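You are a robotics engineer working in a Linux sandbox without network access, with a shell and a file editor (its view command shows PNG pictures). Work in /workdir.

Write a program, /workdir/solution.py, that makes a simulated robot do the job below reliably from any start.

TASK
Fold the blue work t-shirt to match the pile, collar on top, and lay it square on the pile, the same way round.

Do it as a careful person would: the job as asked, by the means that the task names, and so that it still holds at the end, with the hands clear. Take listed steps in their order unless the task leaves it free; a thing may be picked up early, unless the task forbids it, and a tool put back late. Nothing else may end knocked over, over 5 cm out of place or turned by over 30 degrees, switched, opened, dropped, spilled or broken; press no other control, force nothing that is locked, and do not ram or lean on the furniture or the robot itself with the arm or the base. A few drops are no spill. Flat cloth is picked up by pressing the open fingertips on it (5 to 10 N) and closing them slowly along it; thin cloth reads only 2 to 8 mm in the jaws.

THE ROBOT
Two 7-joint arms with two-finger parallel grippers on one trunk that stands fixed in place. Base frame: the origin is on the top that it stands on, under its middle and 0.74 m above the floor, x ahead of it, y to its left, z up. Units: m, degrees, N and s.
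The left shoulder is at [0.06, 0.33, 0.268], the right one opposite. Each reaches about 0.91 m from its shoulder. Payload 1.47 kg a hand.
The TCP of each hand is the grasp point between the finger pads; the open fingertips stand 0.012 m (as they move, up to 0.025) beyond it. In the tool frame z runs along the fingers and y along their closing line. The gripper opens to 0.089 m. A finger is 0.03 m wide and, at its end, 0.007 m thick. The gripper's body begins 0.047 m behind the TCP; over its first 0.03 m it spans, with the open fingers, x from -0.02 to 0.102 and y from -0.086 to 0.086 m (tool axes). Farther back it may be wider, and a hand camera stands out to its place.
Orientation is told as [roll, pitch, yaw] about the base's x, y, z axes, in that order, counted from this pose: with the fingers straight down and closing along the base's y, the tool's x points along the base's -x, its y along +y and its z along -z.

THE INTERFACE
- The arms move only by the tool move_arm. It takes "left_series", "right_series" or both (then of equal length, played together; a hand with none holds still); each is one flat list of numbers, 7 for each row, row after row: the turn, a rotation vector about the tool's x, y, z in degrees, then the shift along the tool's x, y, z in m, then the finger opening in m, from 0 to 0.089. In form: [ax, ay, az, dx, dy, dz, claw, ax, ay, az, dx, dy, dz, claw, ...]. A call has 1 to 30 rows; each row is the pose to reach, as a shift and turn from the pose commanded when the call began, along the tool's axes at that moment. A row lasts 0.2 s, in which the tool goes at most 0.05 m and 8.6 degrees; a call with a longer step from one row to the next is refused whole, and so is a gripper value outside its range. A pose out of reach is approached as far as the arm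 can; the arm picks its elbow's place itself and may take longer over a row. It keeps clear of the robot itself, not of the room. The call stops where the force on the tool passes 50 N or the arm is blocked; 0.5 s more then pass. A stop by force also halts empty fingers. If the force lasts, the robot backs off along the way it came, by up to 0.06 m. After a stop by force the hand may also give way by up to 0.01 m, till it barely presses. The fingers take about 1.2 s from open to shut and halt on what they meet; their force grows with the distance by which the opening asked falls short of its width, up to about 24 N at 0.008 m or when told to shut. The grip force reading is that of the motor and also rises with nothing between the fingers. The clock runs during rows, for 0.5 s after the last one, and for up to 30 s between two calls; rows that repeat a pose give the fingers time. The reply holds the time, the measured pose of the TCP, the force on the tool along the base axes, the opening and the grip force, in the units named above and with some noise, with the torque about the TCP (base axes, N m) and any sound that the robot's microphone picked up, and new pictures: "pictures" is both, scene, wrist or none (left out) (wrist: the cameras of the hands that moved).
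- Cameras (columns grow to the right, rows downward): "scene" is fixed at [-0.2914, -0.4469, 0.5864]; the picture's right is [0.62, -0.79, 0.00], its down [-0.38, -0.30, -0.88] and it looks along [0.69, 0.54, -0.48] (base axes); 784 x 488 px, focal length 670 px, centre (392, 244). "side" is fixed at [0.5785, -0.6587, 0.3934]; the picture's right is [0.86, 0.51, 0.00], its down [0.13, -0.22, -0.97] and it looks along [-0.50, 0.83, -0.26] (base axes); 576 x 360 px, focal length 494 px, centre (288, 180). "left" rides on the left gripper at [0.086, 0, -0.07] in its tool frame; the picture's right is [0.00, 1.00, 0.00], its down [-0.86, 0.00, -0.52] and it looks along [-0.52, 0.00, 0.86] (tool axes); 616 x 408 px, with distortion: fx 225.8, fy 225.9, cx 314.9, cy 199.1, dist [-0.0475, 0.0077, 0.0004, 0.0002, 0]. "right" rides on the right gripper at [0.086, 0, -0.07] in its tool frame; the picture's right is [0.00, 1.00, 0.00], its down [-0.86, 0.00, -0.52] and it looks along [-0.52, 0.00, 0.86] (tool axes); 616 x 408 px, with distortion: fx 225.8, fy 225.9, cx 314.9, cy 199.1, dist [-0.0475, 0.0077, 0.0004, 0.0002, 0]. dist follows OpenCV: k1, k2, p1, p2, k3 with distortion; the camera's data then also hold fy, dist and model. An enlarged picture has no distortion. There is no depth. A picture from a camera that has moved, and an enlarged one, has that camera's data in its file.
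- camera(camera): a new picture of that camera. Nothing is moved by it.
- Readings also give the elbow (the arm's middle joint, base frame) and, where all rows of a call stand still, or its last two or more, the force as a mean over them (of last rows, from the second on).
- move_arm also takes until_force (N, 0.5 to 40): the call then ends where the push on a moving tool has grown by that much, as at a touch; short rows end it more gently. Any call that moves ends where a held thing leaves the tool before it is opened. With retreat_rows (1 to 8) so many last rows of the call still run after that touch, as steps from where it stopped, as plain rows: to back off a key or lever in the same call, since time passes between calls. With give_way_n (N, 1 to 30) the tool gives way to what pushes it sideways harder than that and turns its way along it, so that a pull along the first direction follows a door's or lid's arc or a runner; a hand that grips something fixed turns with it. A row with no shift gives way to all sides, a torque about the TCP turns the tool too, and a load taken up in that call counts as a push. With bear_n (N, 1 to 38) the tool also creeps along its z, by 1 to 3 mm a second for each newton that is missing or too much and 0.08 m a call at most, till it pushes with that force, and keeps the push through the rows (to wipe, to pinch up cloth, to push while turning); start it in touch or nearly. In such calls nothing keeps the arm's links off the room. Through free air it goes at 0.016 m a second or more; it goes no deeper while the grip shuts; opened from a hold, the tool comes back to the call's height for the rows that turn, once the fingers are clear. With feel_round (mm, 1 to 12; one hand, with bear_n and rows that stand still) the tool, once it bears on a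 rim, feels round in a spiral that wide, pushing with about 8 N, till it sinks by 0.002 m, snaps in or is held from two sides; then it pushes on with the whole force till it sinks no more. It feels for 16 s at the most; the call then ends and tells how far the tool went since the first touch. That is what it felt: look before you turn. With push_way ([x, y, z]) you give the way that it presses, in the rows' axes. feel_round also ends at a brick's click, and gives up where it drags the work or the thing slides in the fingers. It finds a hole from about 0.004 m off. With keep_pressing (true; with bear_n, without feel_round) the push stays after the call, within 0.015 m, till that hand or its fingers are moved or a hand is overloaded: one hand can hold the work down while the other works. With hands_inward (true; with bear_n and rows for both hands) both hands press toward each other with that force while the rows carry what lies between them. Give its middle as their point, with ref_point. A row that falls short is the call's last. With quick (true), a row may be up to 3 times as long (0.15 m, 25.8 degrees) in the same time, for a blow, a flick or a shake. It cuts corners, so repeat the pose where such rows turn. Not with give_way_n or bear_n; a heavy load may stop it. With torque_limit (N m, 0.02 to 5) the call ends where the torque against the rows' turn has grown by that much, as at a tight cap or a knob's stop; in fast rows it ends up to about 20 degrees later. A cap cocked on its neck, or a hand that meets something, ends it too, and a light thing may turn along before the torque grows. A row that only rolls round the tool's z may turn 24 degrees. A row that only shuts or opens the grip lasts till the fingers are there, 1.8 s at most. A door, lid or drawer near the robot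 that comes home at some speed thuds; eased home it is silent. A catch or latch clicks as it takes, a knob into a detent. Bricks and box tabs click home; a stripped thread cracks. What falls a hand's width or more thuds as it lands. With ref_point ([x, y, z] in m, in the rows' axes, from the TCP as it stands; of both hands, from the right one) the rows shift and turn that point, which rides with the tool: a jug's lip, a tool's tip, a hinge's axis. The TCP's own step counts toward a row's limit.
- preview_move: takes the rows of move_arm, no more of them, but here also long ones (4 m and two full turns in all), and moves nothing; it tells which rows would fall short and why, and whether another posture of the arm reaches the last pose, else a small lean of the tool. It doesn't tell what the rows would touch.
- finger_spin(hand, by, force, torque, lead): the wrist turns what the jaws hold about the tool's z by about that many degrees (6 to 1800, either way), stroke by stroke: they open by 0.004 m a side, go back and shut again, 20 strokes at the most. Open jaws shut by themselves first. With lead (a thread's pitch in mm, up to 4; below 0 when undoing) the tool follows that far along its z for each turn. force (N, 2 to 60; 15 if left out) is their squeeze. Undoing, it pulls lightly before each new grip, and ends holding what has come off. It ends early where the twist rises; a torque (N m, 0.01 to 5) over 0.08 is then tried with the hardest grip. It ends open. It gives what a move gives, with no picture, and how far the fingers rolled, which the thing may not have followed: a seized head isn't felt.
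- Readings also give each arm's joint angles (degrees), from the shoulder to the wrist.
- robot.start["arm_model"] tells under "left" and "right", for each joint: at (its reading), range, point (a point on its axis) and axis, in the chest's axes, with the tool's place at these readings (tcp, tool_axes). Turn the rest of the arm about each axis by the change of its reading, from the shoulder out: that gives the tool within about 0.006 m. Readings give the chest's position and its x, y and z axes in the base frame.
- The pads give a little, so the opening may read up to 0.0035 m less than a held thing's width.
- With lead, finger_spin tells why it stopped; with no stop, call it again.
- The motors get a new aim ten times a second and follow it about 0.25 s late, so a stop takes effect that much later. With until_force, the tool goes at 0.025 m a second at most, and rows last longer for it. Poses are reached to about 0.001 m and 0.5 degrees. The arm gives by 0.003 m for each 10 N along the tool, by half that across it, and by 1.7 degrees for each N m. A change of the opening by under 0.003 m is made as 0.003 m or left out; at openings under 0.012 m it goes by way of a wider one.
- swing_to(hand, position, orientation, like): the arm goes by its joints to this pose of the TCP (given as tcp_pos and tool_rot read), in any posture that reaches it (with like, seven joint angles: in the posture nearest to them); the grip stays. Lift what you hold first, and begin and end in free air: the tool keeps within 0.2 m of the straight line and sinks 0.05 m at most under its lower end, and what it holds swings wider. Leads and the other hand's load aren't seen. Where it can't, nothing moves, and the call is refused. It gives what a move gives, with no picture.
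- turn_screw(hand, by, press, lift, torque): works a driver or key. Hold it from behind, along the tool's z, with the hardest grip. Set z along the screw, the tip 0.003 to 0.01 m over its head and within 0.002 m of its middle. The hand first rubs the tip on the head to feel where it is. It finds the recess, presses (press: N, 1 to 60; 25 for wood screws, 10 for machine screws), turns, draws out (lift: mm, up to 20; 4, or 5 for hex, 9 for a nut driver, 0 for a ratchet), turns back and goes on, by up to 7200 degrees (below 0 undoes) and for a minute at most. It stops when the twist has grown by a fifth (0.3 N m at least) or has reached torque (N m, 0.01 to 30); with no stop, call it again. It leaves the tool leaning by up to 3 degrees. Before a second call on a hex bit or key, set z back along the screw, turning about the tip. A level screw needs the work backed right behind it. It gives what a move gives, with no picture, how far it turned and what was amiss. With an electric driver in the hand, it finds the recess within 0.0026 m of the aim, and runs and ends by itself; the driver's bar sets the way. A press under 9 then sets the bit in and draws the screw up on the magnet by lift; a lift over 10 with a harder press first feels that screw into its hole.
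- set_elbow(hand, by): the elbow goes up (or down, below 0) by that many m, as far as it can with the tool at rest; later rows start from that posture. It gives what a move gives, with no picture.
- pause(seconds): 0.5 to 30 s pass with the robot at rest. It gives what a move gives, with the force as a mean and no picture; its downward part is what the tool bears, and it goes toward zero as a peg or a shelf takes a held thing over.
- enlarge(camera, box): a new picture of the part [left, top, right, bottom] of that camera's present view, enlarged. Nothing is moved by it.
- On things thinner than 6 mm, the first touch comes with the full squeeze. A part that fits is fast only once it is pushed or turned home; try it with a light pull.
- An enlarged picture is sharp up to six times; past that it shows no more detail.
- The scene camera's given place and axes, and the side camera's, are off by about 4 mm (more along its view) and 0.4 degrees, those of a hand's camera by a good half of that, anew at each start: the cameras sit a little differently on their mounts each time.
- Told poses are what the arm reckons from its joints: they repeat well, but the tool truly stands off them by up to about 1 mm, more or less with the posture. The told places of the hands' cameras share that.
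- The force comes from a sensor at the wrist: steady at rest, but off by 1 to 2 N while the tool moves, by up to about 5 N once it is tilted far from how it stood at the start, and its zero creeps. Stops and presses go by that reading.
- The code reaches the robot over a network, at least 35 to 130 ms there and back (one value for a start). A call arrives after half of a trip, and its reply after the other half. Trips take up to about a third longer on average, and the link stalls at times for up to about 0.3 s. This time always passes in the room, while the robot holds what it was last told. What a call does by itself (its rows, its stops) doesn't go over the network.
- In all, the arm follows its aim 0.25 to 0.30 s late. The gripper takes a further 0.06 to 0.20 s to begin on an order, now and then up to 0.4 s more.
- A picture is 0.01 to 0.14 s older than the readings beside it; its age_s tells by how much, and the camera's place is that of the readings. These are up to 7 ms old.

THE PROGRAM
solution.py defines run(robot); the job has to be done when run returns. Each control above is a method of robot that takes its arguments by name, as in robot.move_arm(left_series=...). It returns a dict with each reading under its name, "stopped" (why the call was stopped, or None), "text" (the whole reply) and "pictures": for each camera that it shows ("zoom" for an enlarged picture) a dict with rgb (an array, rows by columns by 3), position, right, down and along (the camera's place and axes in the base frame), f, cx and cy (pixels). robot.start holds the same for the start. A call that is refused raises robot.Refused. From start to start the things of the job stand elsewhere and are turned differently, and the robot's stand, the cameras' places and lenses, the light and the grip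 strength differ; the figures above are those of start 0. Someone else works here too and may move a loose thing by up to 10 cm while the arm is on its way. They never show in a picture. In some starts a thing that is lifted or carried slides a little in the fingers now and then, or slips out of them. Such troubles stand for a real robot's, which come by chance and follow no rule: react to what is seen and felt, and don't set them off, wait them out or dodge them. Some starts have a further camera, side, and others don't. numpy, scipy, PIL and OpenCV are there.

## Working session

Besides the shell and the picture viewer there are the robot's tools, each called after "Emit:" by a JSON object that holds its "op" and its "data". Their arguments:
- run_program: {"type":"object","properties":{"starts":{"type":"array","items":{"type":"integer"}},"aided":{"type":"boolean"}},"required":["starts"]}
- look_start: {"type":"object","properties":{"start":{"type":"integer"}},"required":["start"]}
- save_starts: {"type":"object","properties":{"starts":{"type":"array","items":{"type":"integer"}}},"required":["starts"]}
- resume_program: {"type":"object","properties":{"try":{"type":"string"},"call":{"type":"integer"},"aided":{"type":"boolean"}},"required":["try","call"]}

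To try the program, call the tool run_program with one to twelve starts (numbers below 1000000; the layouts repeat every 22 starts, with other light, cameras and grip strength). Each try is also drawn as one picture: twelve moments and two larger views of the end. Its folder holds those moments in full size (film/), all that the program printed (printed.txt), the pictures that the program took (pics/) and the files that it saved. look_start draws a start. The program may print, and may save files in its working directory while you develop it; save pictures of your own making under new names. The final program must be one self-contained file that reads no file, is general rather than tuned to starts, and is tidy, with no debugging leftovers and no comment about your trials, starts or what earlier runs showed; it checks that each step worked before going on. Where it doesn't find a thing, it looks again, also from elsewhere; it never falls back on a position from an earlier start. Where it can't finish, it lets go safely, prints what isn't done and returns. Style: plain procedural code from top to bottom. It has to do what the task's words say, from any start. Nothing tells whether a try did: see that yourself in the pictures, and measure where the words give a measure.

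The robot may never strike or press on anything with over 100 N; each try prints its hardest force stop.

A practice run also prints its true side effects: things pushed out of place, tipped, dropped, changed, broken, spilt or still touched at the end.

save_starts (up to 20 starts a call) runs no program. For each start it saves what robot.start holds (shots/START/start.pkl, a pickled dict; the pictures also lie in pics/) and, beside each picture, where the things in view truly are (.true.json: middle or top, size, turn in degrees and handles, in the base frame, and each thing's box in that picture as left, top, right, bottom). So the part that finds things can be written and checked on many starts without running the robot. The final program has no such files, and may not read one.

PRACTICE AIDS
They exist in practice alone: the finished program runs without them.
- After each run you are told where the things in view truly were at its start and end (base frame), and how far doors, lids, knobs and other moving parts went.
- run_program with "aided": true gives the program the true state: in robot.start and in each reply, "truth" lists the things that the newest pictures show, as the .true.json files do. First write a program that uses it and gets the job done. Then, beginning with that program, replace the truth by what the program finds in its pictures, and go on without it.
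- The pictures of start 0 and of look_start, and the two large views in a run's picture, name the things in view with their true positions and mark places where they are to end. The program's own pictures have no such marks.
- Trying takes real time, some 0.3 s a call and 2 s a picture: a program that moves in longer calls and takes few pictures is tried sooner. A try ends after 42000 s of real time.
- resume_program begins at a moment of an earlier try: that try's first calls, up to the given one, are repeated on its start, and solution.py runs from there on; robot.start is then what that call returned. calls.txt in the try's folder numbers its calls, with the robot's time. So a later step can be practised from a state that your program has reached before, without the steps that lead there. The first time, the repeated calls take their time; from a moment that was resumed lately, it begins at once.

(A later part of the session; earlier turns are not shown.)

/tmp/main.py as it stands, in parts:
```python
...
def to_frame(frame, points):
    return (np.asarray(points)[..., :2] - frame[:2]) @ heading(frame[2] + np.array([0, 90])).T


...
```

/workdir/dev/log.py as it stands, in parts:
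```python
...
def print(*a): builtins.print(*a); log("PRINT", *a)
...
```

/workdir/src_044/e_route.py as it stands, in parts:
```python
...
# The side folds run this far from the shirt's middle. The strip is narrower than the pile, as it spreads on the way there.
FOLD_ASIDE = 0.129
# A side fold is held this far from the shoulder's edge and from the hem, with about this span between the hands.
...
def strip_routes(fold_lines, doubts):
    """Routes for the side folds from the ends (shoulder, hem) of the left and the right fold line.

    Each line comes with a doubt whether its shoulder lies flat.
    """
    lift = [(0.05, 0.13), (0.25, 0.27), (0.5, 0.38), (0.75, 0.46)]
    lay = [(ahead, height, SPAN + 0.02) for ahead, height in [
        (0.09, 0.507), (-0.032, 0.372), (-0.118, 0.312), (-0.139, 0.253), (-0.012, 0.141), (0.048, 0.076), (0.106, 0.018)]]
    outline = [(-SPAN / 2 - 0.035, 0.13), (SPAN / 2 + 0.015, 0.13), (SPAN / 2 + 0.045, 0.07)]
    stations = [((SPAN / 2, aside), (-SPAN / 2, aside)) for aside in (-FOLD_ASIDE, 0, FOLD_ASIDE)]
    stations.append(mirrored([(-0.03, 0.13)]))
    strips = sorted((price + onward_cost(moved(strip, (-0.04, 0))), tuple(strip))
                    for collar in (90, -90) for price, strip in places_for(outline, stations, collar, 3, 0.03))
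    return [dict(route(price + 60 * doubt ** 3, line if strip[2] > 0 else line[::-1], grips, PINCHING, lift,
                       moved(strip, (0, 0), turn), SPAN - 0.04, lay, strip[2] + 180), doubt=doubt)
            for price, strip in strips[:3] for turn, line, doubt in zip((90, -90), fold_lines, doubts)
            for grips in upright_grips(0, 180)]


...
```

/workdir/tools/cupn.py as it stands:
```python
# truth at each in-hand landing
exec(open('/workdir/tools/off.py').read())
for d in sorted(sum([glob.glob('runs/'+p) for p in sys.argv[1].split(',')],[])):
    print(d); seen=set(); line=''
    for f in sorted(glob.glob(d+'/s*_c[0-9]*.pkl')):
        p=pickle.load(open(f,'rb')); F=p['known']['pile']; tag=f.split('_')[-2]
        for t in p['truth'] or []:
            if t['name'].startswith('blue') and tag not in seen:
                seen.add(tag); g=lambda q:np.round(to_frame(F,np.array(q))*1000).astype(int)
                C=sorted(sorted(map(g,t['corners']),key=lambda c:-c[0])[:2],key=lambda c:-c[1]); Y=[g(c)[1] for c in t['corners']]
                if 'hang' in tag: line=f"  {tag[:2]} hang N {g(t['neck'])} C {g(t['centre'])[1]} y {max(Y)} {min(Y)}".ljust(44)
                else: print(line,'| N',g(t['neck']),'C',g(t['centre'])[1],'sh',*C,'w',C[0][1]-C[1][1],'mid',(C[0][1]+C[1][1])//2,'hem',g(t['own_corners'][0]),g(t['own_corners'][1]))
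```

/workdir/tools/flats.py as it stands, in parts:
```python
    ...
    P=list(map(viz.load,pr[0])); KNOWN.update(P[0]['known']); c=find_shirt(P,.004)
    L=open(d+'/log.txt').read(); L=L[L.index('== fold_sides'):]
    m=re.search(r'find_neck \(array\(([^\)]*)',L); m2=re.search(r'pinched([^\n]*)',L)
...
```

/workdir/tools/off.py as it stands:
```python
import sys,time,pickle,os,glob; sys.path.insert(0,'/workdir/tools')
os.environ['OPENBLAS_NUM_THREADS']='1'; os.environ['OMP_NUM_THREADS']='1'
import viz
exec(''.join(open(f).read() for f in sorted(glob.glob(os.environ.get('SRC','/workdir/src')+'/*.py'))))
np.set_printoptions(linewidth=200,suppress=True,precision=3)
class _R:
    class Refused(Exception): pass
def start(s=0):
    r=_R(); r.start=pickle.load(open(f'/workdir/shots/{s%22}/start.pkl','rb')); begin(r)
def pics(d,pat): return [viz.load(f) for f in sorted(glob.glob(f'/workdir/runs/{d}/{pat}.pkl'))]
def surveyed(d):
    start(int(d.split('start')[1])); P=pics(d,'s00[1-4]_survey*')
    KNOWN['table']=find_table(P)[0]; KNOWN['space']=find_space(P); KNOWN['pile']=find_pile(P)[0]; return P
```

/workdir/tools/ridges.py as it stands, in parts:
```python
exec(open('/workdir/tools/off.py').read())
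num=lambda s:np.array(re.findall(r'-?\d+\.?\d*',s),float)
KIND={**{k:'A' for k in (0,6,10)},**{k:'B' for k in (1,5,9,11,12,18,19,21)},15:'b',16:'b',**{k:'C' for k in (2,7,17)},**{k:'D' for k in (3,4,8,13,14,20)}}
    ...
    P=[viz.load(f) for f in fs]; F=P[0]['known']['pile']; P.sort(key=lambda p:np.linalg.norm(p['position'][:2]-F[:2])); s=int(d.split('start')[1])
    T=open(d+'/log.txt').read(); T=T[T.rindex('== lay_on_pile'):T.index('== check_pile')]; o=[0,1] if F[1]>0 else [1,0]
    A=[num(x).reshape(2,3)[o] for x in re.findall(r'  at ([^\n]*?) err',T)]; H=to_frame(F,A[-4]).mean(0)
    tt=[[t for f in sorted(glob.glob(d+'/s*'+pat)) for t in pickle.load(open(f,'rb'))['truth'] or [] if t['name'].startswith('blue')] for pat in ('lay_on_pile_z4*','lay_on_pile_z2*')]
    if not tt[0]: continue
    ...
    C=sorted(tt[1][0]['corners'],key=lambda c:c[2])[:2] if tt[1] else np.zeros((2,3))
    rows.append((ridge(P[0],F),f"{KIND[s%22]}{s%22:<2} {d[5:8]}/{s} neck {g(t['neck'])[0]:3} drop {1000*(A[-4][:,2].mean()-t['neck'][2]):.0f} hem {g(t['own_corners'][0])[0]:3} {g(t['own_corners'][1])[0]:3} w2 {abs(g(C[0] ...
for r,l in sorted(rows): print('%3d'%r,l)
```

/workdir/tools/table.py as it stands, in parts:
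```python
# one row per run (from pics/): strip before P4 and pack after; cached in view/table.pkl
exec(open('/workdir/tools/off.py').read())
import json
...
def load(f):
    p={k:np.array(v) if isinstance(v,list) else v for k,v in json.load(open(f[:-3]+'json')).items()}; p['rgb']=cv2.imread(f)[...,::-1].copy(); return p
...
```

```bash
cd /workdir && python3 tools/cupn.py '031*' | cut -c1-150; python3 tools/cups.py '031_start3*,031_start41' 0
```

```text
runs/031_start34
  c0 hang N [217  17] C 7 y 122 -125         | N [192  15] C -3 sh [194 123] [ 197 -127] w 250 mid -2 hem [165  87] [158 -41]
  c1 hang N [216  17] C 9 y 153 -129         | N [194   8] C -1 sh [200 127] [ 192 -134] w 261 mid -4 hem [179 117] [163 -42]
  c2 hang N [223  16] C 10 y 145 -115        | N [194   1] C -1 sh [196 140] [ 191 -139] w 279 mid 0 hem [182  99] [154 -42]
  c3 hang N [206   8] C 4 y 145 -132         | N [192   5] C -2 sh [193 135] [ 193 -139] w 274 mid -2 hem [187  95] [167 -47]
  c4 hang N [193   9] C 5 y 125 -129         | N [189 -11] C -5 sh [196 131] [ 193 -134] w 265 mid -2 hem [193  87] [162 -54]
  c5 hang N [203   4] C 5 y 140 -131         | N [191   4] C -2 sh [193 139] [ 191 -136] w 275 mid 1 hem [190  95] [167 -50]
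runs/031_start36
  c0 hang N [200  14] C 19 y 170 -133        | N [197   7] C 12 sh [160 171] [ 206 -123] w 294 mid 24 hem [140 137] [ 87 -20]
  c1 hang N [194   7] C 18 y 161 -114        | N [197   0] C 14 sh [176 168] [ 200 -119] w 287 mid 24 hem [137 144] [ 81 -13]
  c2 hang N [199  26] C 25 y 193 -130        | N [197  22] C 17 sh [135 172] [ 210 -108] w 280 mid 32 hem [ 84 145] [106 -15]
  c3 hang N [194  17] C 18 y 161 -117        | N [197  17] C 16 sh [161 184] [ 202 -113] w 297 mid 35 hem [130 146] [ 90 -15]
  c4 hang N [205   4] C 17 y 173 -126        | N [195   7] C 12 sh [166 172] [ 201 -120] w 292 mid 26 hem [128 141] [100 -18]
  c5 hang N [187   4] C 18 y 163 -116        | N [196   6] C 17 sh [165 182] [ 207 -111] w 293 mid 35 hem [140 142] [108 -17]
runs/031_start41
  c0 hang N [167  20] C 16 y 134 -114        | N [191  11] C 3 sh [182 113] [ 195 -109] w 222 mid 2 hem [159  94] [167 -49]
  c1 hang N [207  27] C 22 y 146 -114        | N [192   7] C 5 sh [197 111] [ 194 -114] w 225 mid -2 hem [160 112] [177 -47]
  c2 hang N [217  25] C 18 y 131 -118        | N [192  13] C 7 sh [189 123] [ 197 -111] w 234 mid 6 hem [160 117] [174 -46]
  c3 hang N [204  23] C 21 y 142 -118        | N [191  17] C 7 sh [180 121] [ 204 -100] w 221 mid 10 hem [167 105] [176 -40]
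  c4 hang N [193  18] C 17 y 132 -118        | N [186  21] C 2 sh [192 100] [ 197 -102] w 202 mid -1 hem [169  80] [173 -50]
  c5 hang N [201  24] C 23 y 148 -121        | N [189  10] C 4 sh [182 118] [ 193 -113] w 231 mid 2 hem [169 102] [177 -55]
runs/031_start42
  c0 hang N [206  -8] C 11 y 129 -131        | N [192 -14] C 8 sh [191 113] [ 193 -128] w 241 mid -8 hem [147  77] [164 -56]
  c1 hang N [215  -8] C 17 y 146 -116        | N [192 -16] C 14 sh [197 115] [209 -88] w 203 mid 13 hem [151 100] [145 -42]
  c2 hang N [217   7] C 20 y 159 -115        | N [195   3] C 8 sh [183 135] [ 198 -117] w 252 mid 9 hem [145 102] [168 -65]
  c3 hang N [202   4] C 18 y 150 -116        | N [196 -16] C 12 sh [198 113] [ 180 -106] w 219 mid 3 hem [149 106] [164 -45]
  c4 hang N [215  -5] C 15 y 138 -114        | N [195 -14] C 6 sh [192 115] [ 197 -115] w 230 mid 0 hem [155  84] [169 -63]
  c5 hang N [206  -1] C 16 y 146 -116        | N [196 -12] C 14 sh [195 118] [ 181 -112] w 230 mid 3 hem [151 104] [170 -45]
runs/031_start74
  c0 hang N [202  28] C 22 y 162 -103        | N [199  13] C 14 sh [205 132] [ 191 -116] w 248 mid 8 hem [158 109] [103  -4]
  c1 hang N [205  15] C 20 y 158 -109        | N [197   6] C 18 sh [190 149] [ 188 -110] w 259 mid 19 hem [169 135] [100  -4]
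  c2 hang N [212  16] C 21 y 179 -123        | N [198  12] C 12 sh [169 156] [ 189 -117] w 273 mid 19 hem [159 113] [134 -13]
  c3 hang N [192  16] C 19 y 159 -110        | N [197   3] C 15 sh [180 157] [ 183 -113] w 270 mid 22 hem [168 127] [105  -3]
  c4 hang N [210   5] C 16 y 168 -121        | N [196   7] C 15 sh [175 153] [ 181 -121] w 274 mid 16 hem [161 116] [118 -10]
  c5 hang N [193  13] C 19 y 161 -112        | N [197   6] C 17 sh [174 160] [ 187 -111] w 271 mid 24 hem [166 122] [102  -4]
runs/031_start76
  c0 hang N [221   0] C -8 y 133 -123        | N [202   0] C -12 sh [197 109] [ 186 -143] w 252 mid -17 hem [133  14] [135 -98]
  c1 hang N [191  -7] C -9 y 123 -145        | N [199  -7] C -11 sh [205 122] [ 182 -156] w 278 mid -17 hem [154  27] [147 -97]
  c2 hang N [217   5] C -6 y 126 -141        | N [199  -8] C -8 sh [203 124] [ 186 -148] w 272 mid -12 hem [147  11] [135 -82]
  c3 hang N [184  -1] C -7 y 129 -150        | N [198  -5] C -9 sh [200 133] [ 192 -143] w 276 mid -5 hem [157  33] [152 -94]
  c4 hang N [195   6] C -7 y 131 -149        | N [201   5] C -9 sh [200 124] [ 189 -135] w 259 mid -6 hem [146  22] [148 -84]
  c5 hang N [177   0] C -6 y 129 -148        | N [197  -3] C -9 sh [204 136] [ 195 -142] w 278 mid -3 hem [159  33] [152 -94]
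```

View /workdir/view/a.jpg

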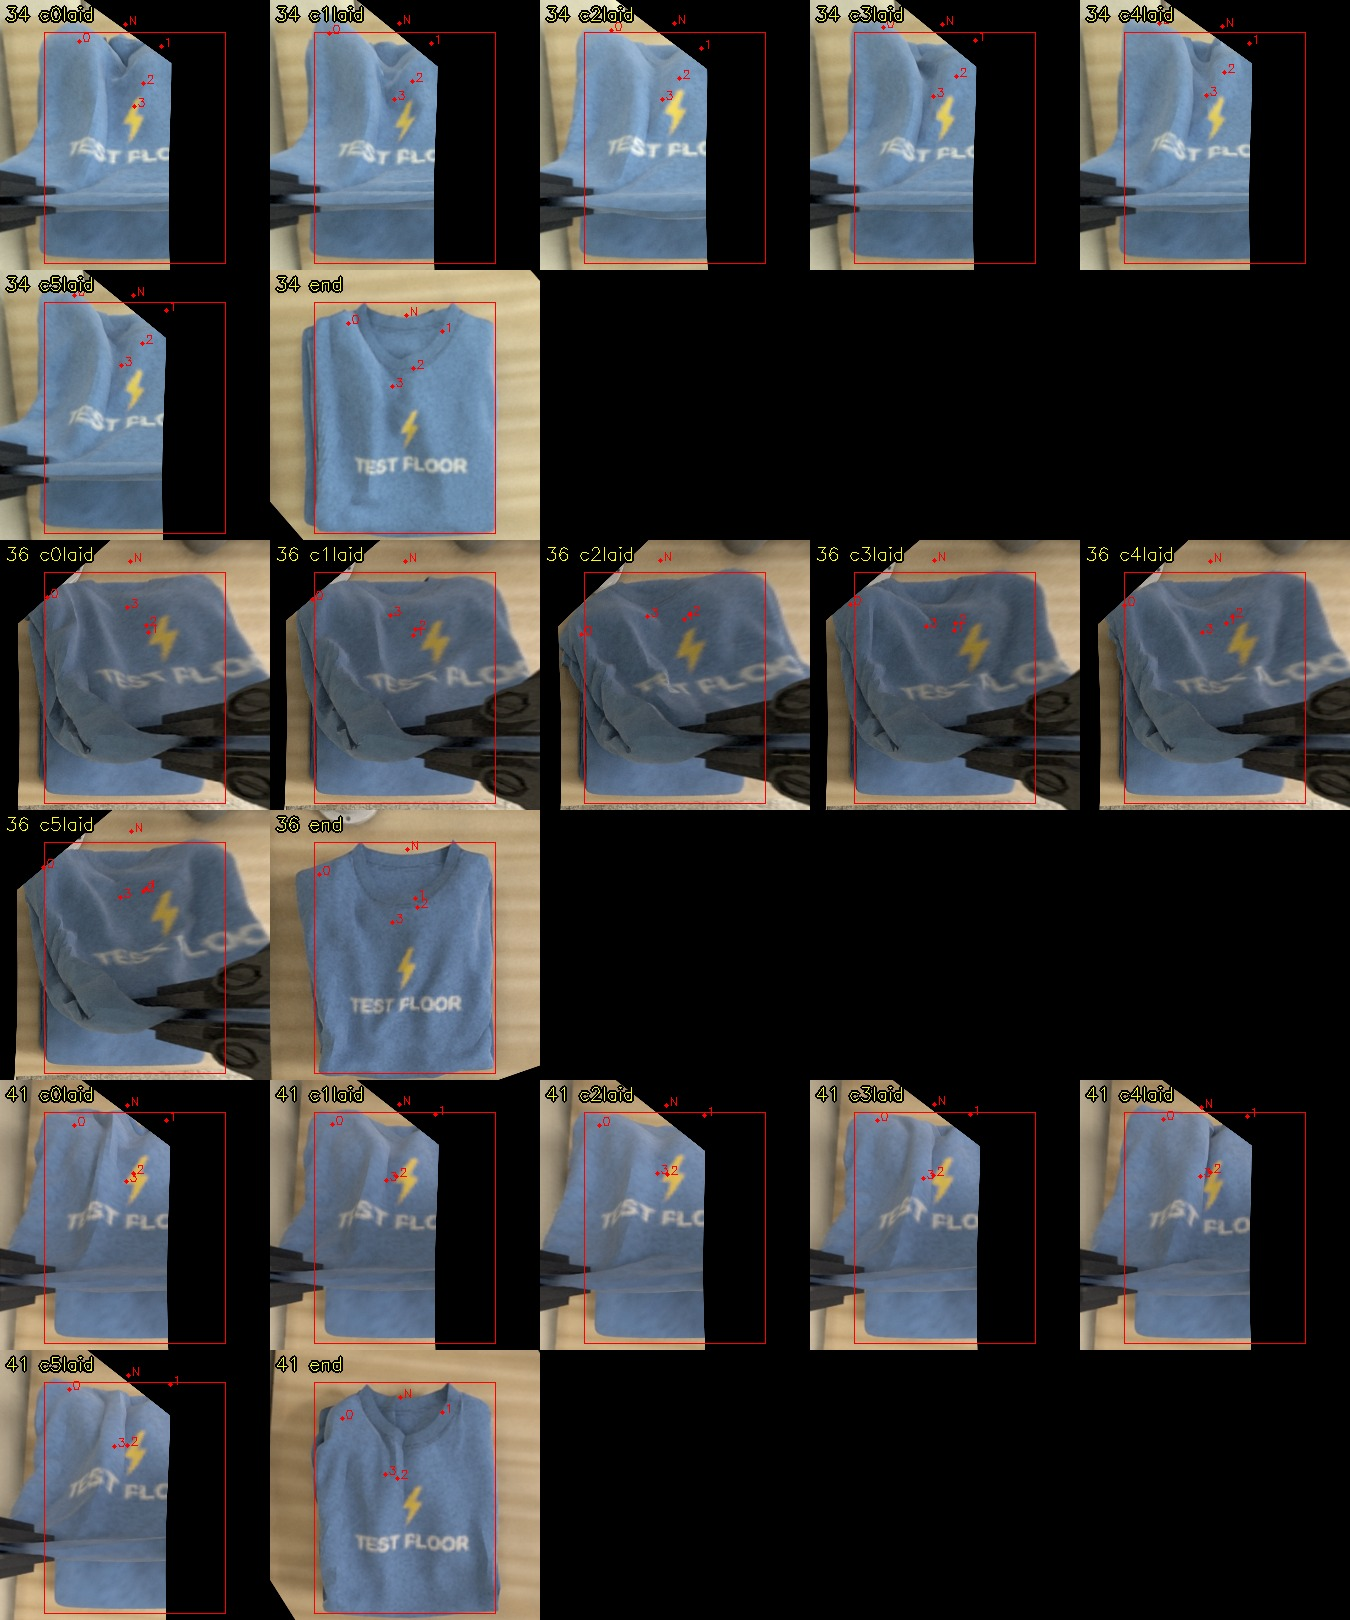

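```bash
cd /workdir && cat > /tmp/t.py <<'EOF'
exec(open('/workdir/tools/off.py').read())
num=lambda s:np.array(re.findall(r'-?\d+\.?\d*',s),float)
TB=pickle.load(open('view/table.pkl','rb')); R=[]
for d,r in TB.items():
    if not os.path.exists(d+'/log.txt'): continue
    T=open(d+'/log.txt').read(); T=T[T.rindex('== fold_sides'):T.rindex('== lay_on_pile')]
    A=[num(x).reshape(2,3) for x in re.findall(r'  at ([^\n]*?) err',T)]; A=[a for a in A if a[:,2].max()<.05]
    H=to_frame(r['lt'],A[-1]); sg=np.sign(H[:,1].mean()); w=np.abs(r['strip'][:,::int(sg)])
    lean=num(re.findall(r'taut.*lean (\[.*?\])',T)[-1]); taut=re.findall(r'taut \S+ -> (\S+)',T)[-1]
    near=np.sign(r['F'][1])
    p=r['pack']; sh=np.abs(np.array(p[:2]))[::int(sg)]
    R.append((r['kind'],r['s']%22,d[5:8],r['s'],int(sg),w[:,0].round(),w[:,1].round(),lean,taut,sh.round(),round(r['ridge'])))
for x in sorted(R,key=lambda x:x[:4]): print(*x)
for k in 'ABbCD':
    X=[x for x in R if x[0]==k]; print(k,np.median([x[5] for x in X],0),np.std([x[5][2] for x in X]).round(),np.median([x[6] for x in X],0),np.std([x[6][2] for x in X]).round())
EOF
python3 /tmp/t.py | sed 's/\. / /g;s/\.\]/]/g'
```

```text
A 0 040 198 -1 [123 120 118 121 121 120] [136 139 141 142 144 141] [ 5 10] 0.585 [141 164] 32
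A 0 040 220 -1 [130 129 131 134 140 138] [150 126 126 125 124 121] [ 6 12] 0.582 [163 147] 33
A 0 041 242 -1 [140 128 125 128 134 136] [ 59 137 134 129 124 119] [9 5] 0.582 [163 134] 36
A 0 042 264 1 [122 124 128 129 130 129] [153 133 139 138 135 130] [7 3] 0.581 [154 133] 65
A 0 042 286 1 [120 123 123 124 126 125] [147 137 138 137 133 126] [7 3] 0.575 [150 134] 43
A 0 042 308 1 [131 127 126 125 129 127] [129 132 131 128 127 124] [14  3] 0.577 [147 139] 47
A 0 044 440 -1 [125 133 135 135 143 137] [113 136 134 128 122 108] [9 5] 0.584 [156 143] 33
A 0 044 462 1 [107 120 121 121 124 119] [146 149 138 135 129 118] [7 3] 0.583 [150 143] 54
A 6 040 204 1 [120 129 129 127 128 121] [ 35 135 134 132 131 128] [4 2] 0.571 [154 136] 44
A 6 040 226 1 [123 124 127 130 136 129] [130 131 128 128 127 122] [16  3] 0.584 [157 162] 39
A 6 041 248 1 [127 125 127 125 130 128] [152 136 134 132 131 127] [15  2] 0.576 [169 140] 45
A 6 042 270 1 [124 125 121 123 124 121] [157 138 138 137 135 136] [17  3] 0.570 [147 152] 57
A 6 042 292 1 [120 127 127 128 133 133] [125 137 136 134 130 126] [16  3] 0.579 [154 137] 76
A 6 042 314 1 [124 132 130 127 129 123] [141 135 127 128 130 126] [10  3] 0.571 [146 150] 61
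A 6 044 446 -1 [129 129 122 125 129 129] [142 125 127 124 126 122] [7 5] 0.590 [154 137] 33
A 6 044 468 1 [124 126 120 119 117 110] [155 133 139 139 140 137] [11  3] 0.568 [146 159] 39
A 10 040 208 1 [126 126 121 121 124 124] [149 143 132 134 129 127] [18  2] 0.572 [135 133] 131
A 10 041 230 1 [126 129 130 129 130 120] [101 124 131 132 131 127] [11  2] 0.571 [137 139] 121
A 10 042 252 1 [116 125 126 123 127 122] [152 139 137 138 138 129] [17  2] 0.579 [151 137] 25
A 10 042 274 -1 [132 133 133 134 137 140] [113 124 124 123 122 117] [7 6] 0.590 [154 136] 31
A 10 042 296 -1 [135 123 124 124 126 126] [157 141 136 133 136 134] [ 4 10] 0.587 [133 168] 40
A 10 042 318 1 [122 127 125 126 126 126] [140 138 134 135 135 131] [12  2] 0.582 [142 152] 57
A 10 042 340 -1 [147 150 145 143 150 151] [130 109 110 108 105 102] [7 6] 0.579 [136 154] 46
A 10 042 362 -1 [132 132 130 130 131 130] [131 131 129 127 126 122] [7 5] 0.585 [133 136] 91
B 5 040 181 1 [133 128 128 127 131 132] [129 129 130 124 117 114] [4 8] 0.587 [155 161] 28
B 5 041 247 -1 [120 118 120 122 126 125] [142 153 149 140 135 119] [ 5 18] 0.588 [155 133] 84
B 19 040 195 1 [104 118 123 121 126 128] [158 146 149 142 139 124] [ 6 21] 0.586 [147 133] 32
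B 21 040 197 1 [125 130 132 129 134 133] [130 131 131 128 126 124] [22  7] 0.589 [139 153] 31
C 7 040 183 1 [119 134 139 141 143 138] [134 125 126 124 120 117] [11 11] 0.589 [148 157] 28
C 7 041 249 1 [130 139 139 141 150 144] [103 126 124 122 115 111] [11 11] 0.580 [138 147] 27
C 17 040 215 -1 [128 127 125 124 123 115] [134 138 141 140 140 132] [11  5] 0.588 [165 152] 38
C 17 041 237 -1 [130 133 128 128 123 122] [140 118 123 123 126 125] [12  5] 0.588 [150 134] 36
D 3 041 245 -1 [124 127 127 127 130 123] [159 144 147 141 139 131] [ 6 11] 0.590 [150 141] 36
D 3 044 443 1 [119 128 126 128 133 131] [140 133 133 131 124 116] [19 16] 0.588 [143 136] 44
D 4 041 246 1 [ 82 112 113 116 108  82] [185 166 157 151 148 147] [20 14] 0.569 [135 150] 64
D 4 044 444 1 [ 96 121 132 132 129  88] [171 143 135 128 119 111] [19 14] 0.586 [144 140] 47
D 4 044 466 1 [101 116 110 106  89  50] [155 155 155 158 152 139] [19 14] 0.555 [142 151] 42
D 8 041 250 -1 [120 130 133 135 139 135] [144 130 127 121 110 102] [6 7] 0.589 [154 133] 49
D 8 044 448 1 [ 97 121 121 123 117  67] [151 136 138 132 125 117] [19 12] 0.579 [144 135] 48
D 13 040 167 1 [101 133 137 135 134  94] [155 136 138 136 132 127] [19 14] 0.585 [139 148] 78
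D 13 041 233 1 [107 126 127 123 122  73] [135 138 139 138 135 137] [19 13] 0.585 [134 158] 25
D 13 044 453 -1 [122 123 125 129 131 125] [121 150 145 138 131  73] [6 9] 0.590 [137 157] 52
D 14 041 234 1 [111 117 119 121 126 125] [154 138 137 131 125 120] [20 15] 0.586 [142 138] 38
D 14 044 454 1 [121 122 124 123 131 134] [151 137 134 126 120 114] [20 16] 0.587 [139 135] 95
D 14 044 476 1 [122 123 123 121 123 120] [145 138 135 133 131 128] [21 14] 0.589 [138 152] 45
D 20 041 240 1 [127 127 124 125 129 128] [140 138 135 133 127 124] [20 15] 0.586 [151 135] 49
D 20 044 460 1 [109 121 123 124 130 130] [  3 128 133 132 130 126] [20 16] 0.568 [157 144] 51
b 16 040 170 1 [127 137 133 129 130 128] [107 124 126 123 123 119] [2 4] 0.588 [154 135] 41
A [124.5 127  126.5 126.5 129  126.5] 6.0 [140.5 135.5 134  132  130  126 ] 7.0
B [122.5 123  125.5 124.5 128.5 130 ] 5.0 [136  138.5 140  134  130.5 121.5] 9.0
b [127 137 133 129 130 128] 0.0 [107 124 126 123 123 119] 0.0
C [129  133.5 133.5 134.5 133  130 ] 6.0 [134  125.5 125  123.5 123  121 ] 7.0
D [111 123 124 124 129 123] 7.0 [151 138 137 133 130 124] 8.0
```

```bash
cd /workdir && python3 - <<'EOF'
p='src/e_route.py'; t=open(p).read()
t=t.replace("FOLD_ASIDE = 0.129","FOLD_ASIDE = 0.128")
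a="(0.09, 0.507), (-0.032, 0.372), (-0.118, 0.312), (-0.139, 0.253), (-0.012, 0.141), (0.048, 0.076), (0.106, 0.018)"
assert a in t
t=t.replace(a,"(0.097, 0.504), (-0.028, 0.363), (-0.114, 0.303), (-0.135, 0.244), (-0.012, 0.137), (0.044, 0.076), (0.101, 0.018)")
open(p,'w').write(t)
EOF
grep -n FOLD_ASIDE src/*.py | cut -c1-170; bash tools/build.sh final; rm -rf src_046; cp -r src src_046; cp solution.py src_046/solution.txt
```

```text
src/e_route.py:6:FOLD_ASIDE = 0.128
src/e_route.py:182:    stations = [((SPAN / 2, aside), (-SPAN / 2, aside)) for aside in (-FOLD_ASIDE, 0, FOLD_ASIDE)]
src/f_steps.py:193:    shoulder = edge_along(cloth, from_frame(neck, (-0.1, 0.94 * sign * FOLD_ASIDE)), neck[2])
src/f_steps.py:195:    hem = edge_along(cloth, from_frame(waist, (0, sign * FOLD_ASIDE)), waist[2] + 180) + HEM_INSET * heading(waist[2])
src/f_steps.py:232:    if even.mean() < 0.4 or abs(np.median(widths) - 2 * FOLD_ASIDE) > 0.05:
1188 /tmp/main.py
```

Emit:
{"op": "run_program", "data": {"starts": [512,513,514,515,516,517,518,519,520,521,522,523]}}

```text
start 512: the program ran to its end; ended at 340 s after 103 calls; force stops 0; side effects: none; picture: runs/046_start512/film.png
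truly, at the start (base frame, m): blue work t-shirt middle [0.207, -0.007, 0.019], its own corners (two of the hem, then the upper outer ends) [[0.198, -0.244, 0.002], [0.221, 0.219, 0.001], [0.162, 0.295, 0.017], [0.202, -0.311, 0.015]], the middle of its top edge [0.122, 0.013, 0.03], 30% lying open
truly, at the end (base frame, m): blue work t-shirt middle [0.208, -0.575, 0.073], its own corners (two of the hem, then the upper outer ends) [[0.045, -0.643, 0.065], [0.081, -0.475, 0.061], [0.085, -0.55, 0.069], [0.135, -0.553, 0.077]], the middle of its top edge [0.037, -0.586, 0.061], 28% lying open

start 513: the program ran to its end; ended at 331 s after 103 calls; force stops 0; side effects: none; picture: runs/046_start513/film.png
truly, at the start (base frame, m): blue work t-shirt middle [0.222, 0.047, 0.019], its own corners (two of the hem, then the upper outer ends) [[0.221, 0.281, 0.002], [0.236, -0.182, 0.002], [0.296, -0.239, 0.013], [0.207, 0.347, 0.017]], the middle of its top edge [0.305, 0.033, 0.038], 30% lying open; folded work t-shirt middle [0.224, 0.579, 0.049], turned -88.0 degrees; folded work t-shirt middle [0.233, 0.577, 0.029], turned -87.0 degrees; folded work t-shirt middle [0.239, 0.581, 0.009], turned -90.0 degrees
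truly, at the end (base frame, m): blue work t-shirt middle [0.213, 0.578, 0.074], its own corners (two of the hem, then the upper outer ends) [[0.347, 0.633, 0.079], [0.366, 0.496, 0.063], [0.309, 0.576, 0.084], [0.3, 0.569, 0.064]], the middle of its top edge [0.393, 0.58, 0.06], 27% lying open

start 514: the program ran to its end; ended at 336 s after 98 calls; force stops 0; side effects: none; picture: runs/046_start514/film.png
truly, at the start (base frame, m): blue work t-shirt middle [0.283, 0.324, 0.018], its own corners (two of the hem, then the upper outer ends) [[0.195, 0.105, 0.002], [0.36, 0.537, 0.002], [0.333, 0.622, 0.02], [0.182, 0.035, 0.015]], the middle of its top edge [0.196, 0.368, 0.018], 31% lying open; folded work t-shirt middle [0.351, -0.26, 0.049], turned 98.0 degrees; folded work t-shirt middle [0.342, -0.261, 0.029], turned 99.0 degrees; folded work t-shirt middle [0.337, -0.27, 0.009], turned 96.0 degrees
truly, at the end (base frame, m): blue work t-shirt middle [0.366, -0.257, 0.073], its own corners (two of the hem, then the upper outer ends) [[0.24, -0.362, 0.083], [0.214, -0.236, 0.066], [0.283, -0.262, 0.068], [0.289, -0.23, 0.075]], the middle of its top edge [0.188, -0.294, 0.061], 27% lying open

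start 515: the program ran to its end; ended at 334 s after 103 calls; force stops 0; side effects: none; picture: runs/046_start515/film.png
truly, at the start (base frame, m): blue work t-shirt middle [0.245, -0.028, 0.02], its own corners (two of the hem, then the upper outer ends) [[0.379, -0.221, 0.002], [0.113, 0.156, 0.002], [0.023, 0.175, 0.022], [0.424, -0.281, 0.011]], the middle of its top edge [0.22, -0.032, 0.048], 29% lying open
truly, at the end (base frame, m): blue work t-shirt middle [0.656, -0.317, 0.074], its own corners (two of the hem, then the upper outer ends) [[0.625, -0.489, 0.076], [0.503, -0.37, 0.061], [0.573, -0.371, 0.075], [0.574, -0.364, 0.084]], the middle of its top edge [0.524, -0.437, 0.06], 27% lying open

start 516: the program ran to its end; ended at 352 s after 103 calls; force stops 0; side effects: none; picture: runs/046_start516/film.png
truly, at the start (base frame, m): blue work t-shirt middle [0.273, -0.003, 0.02], its own corners (two of the hem, then the upper outer ends) [[0.187, -0.225, 0.002], [0.351, 0.211, 0.002], [0.321, 0.3, 0.016], [0.175, -0.293, 0.017]], the middle of its top edge [0.24, 0.03, 0.058], 28% lying open
truly, at the end (base frame, m): blue work t-shirt middle [0.163, -0.571, 0.073], its own corners (two of the hem, then the upper outer ends) [[0.001, -0.615, 0.064], [0.022, -0.522, 0.069], [0.061, -0.589, 0.082], [0.098, -0.563, 0.07]], the middle of its top edge [-0.009, -0.583, 0.06], 27% lying open

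start 517: the program ran to its end; ended at 343 s after 104 calls; force stops 0; side effects: none; picture: runs/046_start517/film.png
truly, at the start (base frame, m): blue work t-shirt middle [0.277, 0.023, 0.019], its own corners (two of the hem, then the upper outer ends) [[0.437, -0.15, 0.002], [0.125, 0.192, 0.001], [0.034, 0.2, 0.019], [0.487, -0.193, 0.016]], the middle of its top edge [0.2, -0.002, 0.041], 29% lying open; folded work t-shirt middle [0.582, -0.393, 0.049], turned 129.0 degrees; folded work t-shirt middle [0.567, -0.391, 0.029], turned 130.0 degrees
truly, at the end (base frame, m): blue work t-shirt middle [0.592, -0.393, 0.073], its own corners (two of the hem, then the upper outer ends) [[0.54, -0.557, 0.063], [0.439, -0.427, 0.063], [0.503, -0.428, 0.073], [0.514, -0.475, 0.072]], the middle of its top edge [0.451, -0.508, 0.061], 29% lying open

start 518: the program ran to its end; ended at 335 s after 103 calls; force stops 0; side effects: none; picture: runs/046_start518/film.png
truly, at the start (base frame, m): blue work t-shirt middle [0.26, 0.023, 0.019], its own corners (two of the hem, then the upper outer ends) [[0.441, -0.123, 0.002], [0.079, 0.161, 0.002], [-0.006, 0.16, 0.012], [0.504, -0.163, 0.016]], the middle of its top edge [0.177, -0.057, 0.005], 30% lying open; folded work t-shirt middle [0.559, -0.438, 0.049], turned 128.0 degrees; folded work t-shirt middle [0.544, -0.436, 0.029], turned 129.0 degrees; folded work t-shirt middle [0.543, -0.443, 0.009], turned 126.0 degrees
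truly, at the end (base frame, m): blue work t-shirt middle [0.57, -0.429, 0.072], its own corners (two of the hem, then the upper outer ends) [[0.492, -0.559, 0.064], [0.428, -0.472, 0.063], [0.482, -0.477, 0.067], [0.489, -0.474, 0.086]], the middle of its top edge [0.435, -0.544, 0.061], 28% lying open

start 519: the program ran to its end; ended at 326 s after 98 calls; force stops 0; side effects: none; picture: runs/046_start519/film.png
truly, at the start (base frame, m): blue work t-shirt middle [0.313, 0.324, 0.018], its own corners (two of the hem, then the upper outer ends) [[0.339, 0.09, 0.002], [0.289, 0.549, 0.002], [0.209, 0.615, 0.016], [0.354, 0.012, 0.017]], the middle of its top edge [0.225, 0.324, 0.028], 31% lying open; folded work t-shirt middle [0.366, -0.266, 0.049], turned 85.0 degrees; folded work t-shirt middle [0.356, -0.255, 0.029], turned 86.0 degrees; folded work t-shirt middle [0.351, -0.257, 0.009], turned 83.0 degrees
truly, at the end (base frame, m): blue work t-shirt middle [0.384, -0.27, 0.073], its own corners (two of the hem, then the upper outer ends) [[0.235, -0.326, 0.064], [0.259, -0.207, 0.067], [0.302, -0.237, 0.066], [0.317, -0.215, 0.089]], the middle of its top edge [0.205, -0.258, 0.061], 28% lying open

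start 520: the program ran to its end; ended at 336 s after 98 calls; force stops 0; side effects: none; picture: runs/046_start520/film.png
truly, at the start (base frame, m): blue work t-shirt middle [0.303, 0.267, 0.019], its own corners (two of the hem, then the upper outer ends) [[0.358, 0.036, 0.002], [0.24, 0.482, 0.002], [0.175, 0.544, 0.02], [0.387, -0.026, 0.011]], the middle of its top edge [0.208, 0.256, 0.018], 29% lying open; folded work t-shirt middle [0.367, -0.236, 0.049], turned 88.0 degrees; folded work t-shirt middle [0.356, -0.23, 0.029], turned 89.0 degrees; folded work t-shirt middle [0.351, -0.233, 0.009], turned 87.0 degrees
truly, at the end (base frame, m): blue work t-shirt middle [0.385, -0.232, 0.074], its own corners (two of the hem, then the upper outer ends) [[0.24, -0.303, 0.063], [0.259, -0.185, 0.063], [0.291, -0.248, 0.069], [0.325, -0.176, 0.086]], the middle of its top edge [0.199, -0.228, 0.061], 27% lying open

start 521: the program ran to its end; ended at 333 s after 103 calls; force stops 0; side effects: none; picture: runs/046_start521/film.png
truly, at the start (base frame, m): blue work t-shirt middle [0.209, 0.049, 0.02], its own corners (two of the hem, then the upper outer ends) [[0.403, -0.088, 0.002], [0.021, 0.173, 0.002], [-0.078, 0.17, 0.024], [0.463, -0.129, 0.013]], the middle of its top edge [0.186, 0.021, 0.041], 29% lying open; folded work t-shirt middle [0.558, -0.352, 0.049], turned 140.0 degrees; folded work t-shirt middle [0.553, -0.36, 0.029], turned 141.0 degrees; folded work t-shirt middle [0.551, -0.366, 0.009], turned 138.0 degrees
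truly, at the end (base frame, m): blue work t-shirt middle [0.567, -0.345, 0.073], its own corners (two of the hem, then the upper outer ends) [[0.571, -0.523, 0.066], [0.395, -0.39, 0.063], [0.539, -0.419, 0.064], [0.48, -0.387, 0.078]], the middle of its top edge [0.448, -0.485, 0.061], 29% lying open

start 522: the program ran to its end; ended at 331 s after 103 calls; force stops 0; side effects: none; picture: runs/046_start522/film.png
truly, at the start (base frame, m): blue work t-shirt middle [0.152, -0.049, 0.02], its own corners (two of the hem, then the upper outer ends) [[0.238, -0.27, 0.002], [0.073, 0.162, 0.002], [-0.023, 0.212, 0.017], [0.254, -0.346, 0.016]], the middle of its top edge [0.134, -0.036, 0.041], 28% lying open; folded work t-shirt middle [0.528, -0.394, 0.049], turned 124.0 degrees; folded work t-shirt middle [0.514, -0.39, 0.029], turned 125.0 degrees; folded work t-shirt middle [0.516, -0.4, 0.009], turned 123.0 degrees
truly, at the end (base frame, m): blue work t-shirt middle [0.544, -0.388, 0.075], its own corners (two of the hem, then the upper outer ends) [[0.468, -0.542, 0.06], [0.431, -0.427, 0.068], [0.451, -0.421, 0.077], [0.459, -0.442, 0.091]], the middle of its top edge [0.394, -0.49, 0.061], 28% lying open

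start 523: the program ran to its end; ended at 346 s after 103 calls; force stops 0; side effects: none; picture: runs/046_start523/film.png
truly, at the start (base frame, m): blue work t-shirt middle [0.206, 0.053, 0.02], its own corners (two of the hem, then the upper outer ends) [[0.295, 0.269, 0.002], [0.121, -0.157, 0.001], [0.153, -0.241, 0.017], [0.324, 0.341, 0.012]], the middle of its top edge [0.229, 0.014, 0.047], 29% lying open; folded work t-shirt middle [0.251, 0.57, 0.049], turned -85.0 degrees
truly, at the end (base frame, m): blue work t-shirt middle [0.238, 0.571, 0.074], its own corners (two of the hem, then the upper outer ends) [[0.362, 0.643, 0.07], [0.399, 0.494, 0.06], [0.335, 0.62, 0.086], [0.316, 0.57, 0.065]], the middle of its top edge [0.423, 0.594, 0.061], 27% lying open
```

```bash
cd /workdir; (python3 tools/table.py '046*' > /tmp/tab.txt 2>&1 &) ; python3 tools/final.py '046*' 2>&1 | tail -14; for d in runs/046*; do cat $d/printed.txt 2>/dev/null; done; sleep 25; cat /tmp/tab.txt
```

```text
A6  046/512  sh  150 -166 mid  145 -153 back  132 -135 len  176 -188 | pile sh  138 -140 mid  136 -138 back  131 -138 len  170 -179 | over 28
C7  046/513  sh  136 -143 mid  133 -138 back  131 -132 len  187 -180 | pile sh  138 -138 mid  136 -138 back  132 -137 len  174 -178 | over 18
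D8  046/514  sh  146 -135 mid  146 -136 back  134 -138 len  185 -181 | pile sh  138 -139 mid  137 -139 back  133 -141 len  172 -179 | over 21
B9  046/515  sh  144 -139 mid  139 -138 back  129 -137 len  175 -192 | pile sh  138 -139 mid  137 -140 back  133 -141 len  174 -179 | over 16
A10 046/516  sh  138 -153 mid  137 -154 back  136 -132 len  168 -187 | pile sh  139 -142 mid  138 -141 back  136 -138 len  174 -180 | over 13
B11 046/517  sh  162 -136 mid  153 -136 back  140 -136 len  187 -182 | pile sh  138 -139 mid  137 -139 back  132 -140 len  174 -179 | over 30
B12 046/518  sh  147 -144 mid  142 -143 back  129 -137 len  182 -185 | pile sh  138 -139 mid  137 -139 back  133 -140 len  175 -179 | over 11
D13 046/519  sh  145 -139 mid  144 -136 back  137 -138 len  176 -184 | pile sh  139 -139 mid  138 -139 back  134 -141 len  172 -179 | over 13
D14 046/520  sh  135 -141 mid  132 -137 back  126 -137 len  184 -182 | pile sh  138 -138 mid  137 -139 back  132 -140 len  171 -179 | over 16
b15 046/521  sh  150 -142 mid  141 -143 back  140 -136 len  188 -182 | pile sh  138 -138 mid  137 -139 back  132 -140 len  172 -179 | over 23
b16 046/522  sh  139 -140 mid  138 -137 back  137 -136 len  183 -186 | pile sh  138 -139 mid  137 -140 back  133 -140 len  174 -179 | over 20
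C17 046/523  sh  135 -154 mid  134 -145 back  132 -135 len  186 -181 | pile sh  139 -139 mid  138 -139 back  132 -140 len  176 -179 | over 18
A10 046/516 strip 242 top 235 off  -5 | sh 291 mid 291 ctr  -7 len 168 ridge  49
A6  046/512 strip 250 top 247 off  -1 | sh 316 mid 298 ctr  -8 len 176 ridge  45
b15 046/521 strip 232 top 238 off  -1 | sh 292 mid 284 ctr   4 len 188 ridge  44
B12 046/518 strip 242 top 247 off  -2 | sh 292 mid 285 ctr   2 len 182 ridge  28
B11 046/517 strip 244 top 237 off   1 | sh 298 mid 289 ctr  13 len 187 ridge  45
b16 046/522 strip 245 top 247 off  -3 | sh 279 mid 275 ctr  -1 len 183 ridge  30
B9  046/515 strip 248 top 240 off   7 | sh 283 mid 277 ctr   3 len 175 ridge  41
C7  046/513 strip 243 top 239 off  -5 | sh 279 mid 271 ctr  -4 len 187 ridge  35
C17 046/523 strip 244 top 243 off   3 | sh 289 mid 279 ctr  -9 len 186 ridge  49
D14 046/520 strip 247 top 239 off   6 | sh 276 mid 269 ctr  -3 len 184 ridge  32
D13 046/519 strip 247 top 245 off  -5 | sh 284 mid 280 ctr   3 len 176 ridge  37
D8  046/514 strip 249 top 242 off   2 | sh 281 mid 282 ctr   6 len 185 ridge  44
```

View /workdir/view/a.jpg

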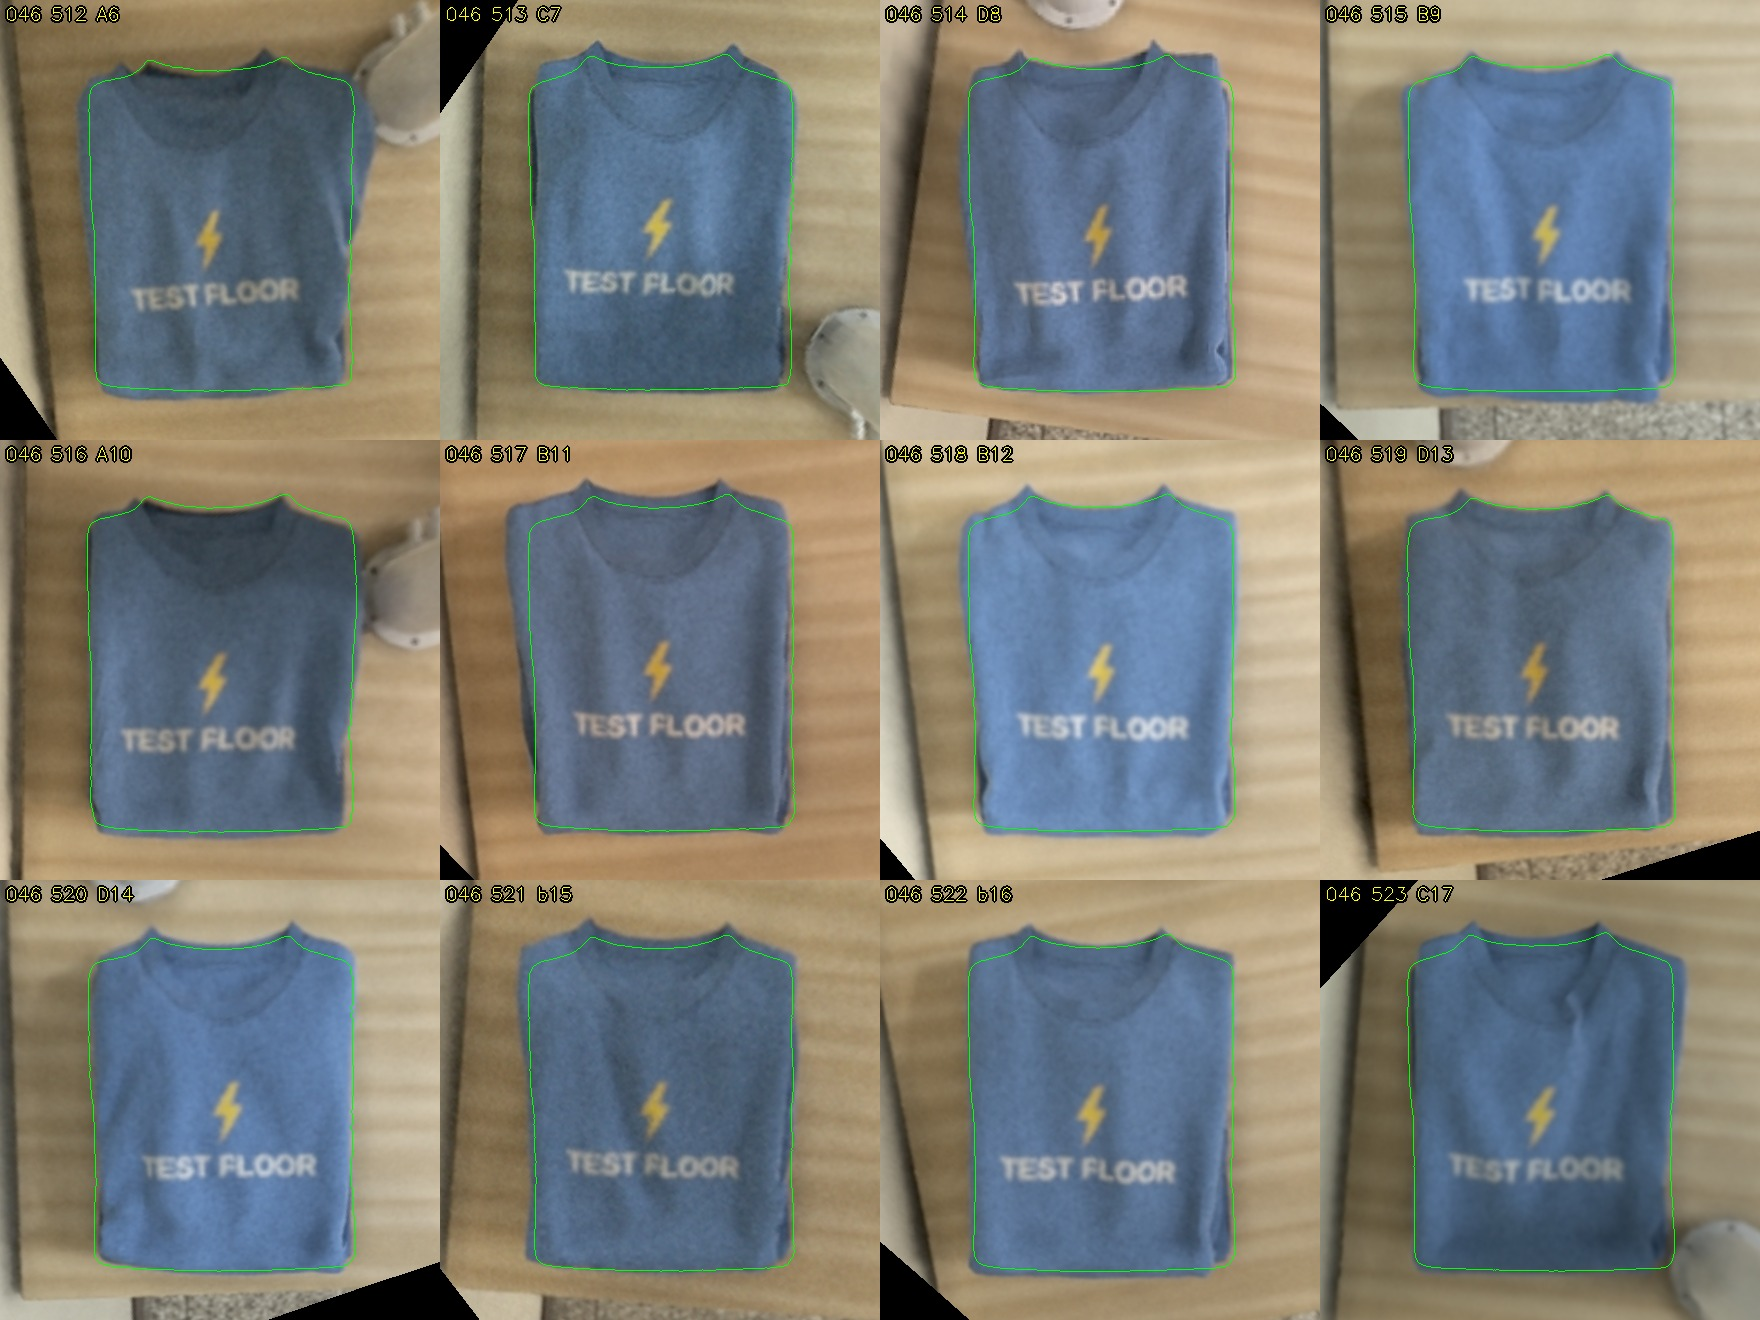

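```bash
cd /workdir; diff src_043/e_route.py src/e_route.py; ls runs/046_start514/film; python3 -c "
from PIL import Image
import glob
print([Image.open(f).size for f in sorted(glob.glob('runs/046_start514/film/*'))][-3:])"
```

```text
6c6
< FOLD_ASIDE = 0.129
---
> FOLD_ASIDE = 0.128
180c180
<         (0.09, 0.507), (-0.032, 0.372), (-0.118, 0.312), (-0.139, 0.253), (-0.012, 0.141), (0.048, 0.076), (0.106, 0.018)]]
---
>         (0.097, 0.504), (-0.028, 0.363), (-0.114, 0.303), (-0.135, 0.244), (-0.012, 0.137), (0.044, 0.076), (0.101, 0.018)]]
209,212c209,212
<     The collar is let down beyond the pile, as far as the near arm leaves room and the far one reaches, and is drawn
<     smooth over the pile's edge. The hands twist the strip into one arch for that. Where that way is short, the far hand
<     holds the strip nearer to its edge. The strip drifts toward a far hand that leans or holds wide, so both hands
<     keep to the other side; where they can't, the far hand dips, which swings the collar away from it.
---
>     The collar is let down beyond the pile, as far as the arms allow, and is drawn smooth over the pile's edge.
>     The hands twist the strip into one arch for that. Where the near arm stands in the way or the far one lacks reach,
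>     the far hand holds the strip nearer to its edge. The strip drifts toward a far hand that leans or holds wide, so both
>     hands keep to the other side; where they can't, the far hand dips, which swings the collar away from it.
217,219d216
<     room = 0.215 - 0.05 * ease
<     if near_ahead > 0:
<         room = np.clip(near_ahead + (0.095 if abs(near_aside) > FOLDED[1] / 2 else -0.09), 0.155, room)
221c218,220
<     wider = np.clip(max(beyond - CREASE_ASIDE, 0.21 - room) / 3, 0, 0.011)
---
>     room, wider = 0.215 - 0.05 * ease, np.clip((beyond - CREASE_ASIDE) / 3, 0, 0.011)
>     if near_ahead > 0:
>         room, wider = np.clip(near_ahead + (0.095 if abs(near_aside) > FOLDED[1] / 2 else -0.113), 0.155, room), 0.01
00_0s.png
01_16s.png
02_51s.png
03_65s.png
04_77s.png
05_113s.png
06_143s.png
07_161s.png
08_212s.png
09_239s.png
10_299s.png
11_336s.png
[(640, 400), (640, 400), (640, 400)]
```

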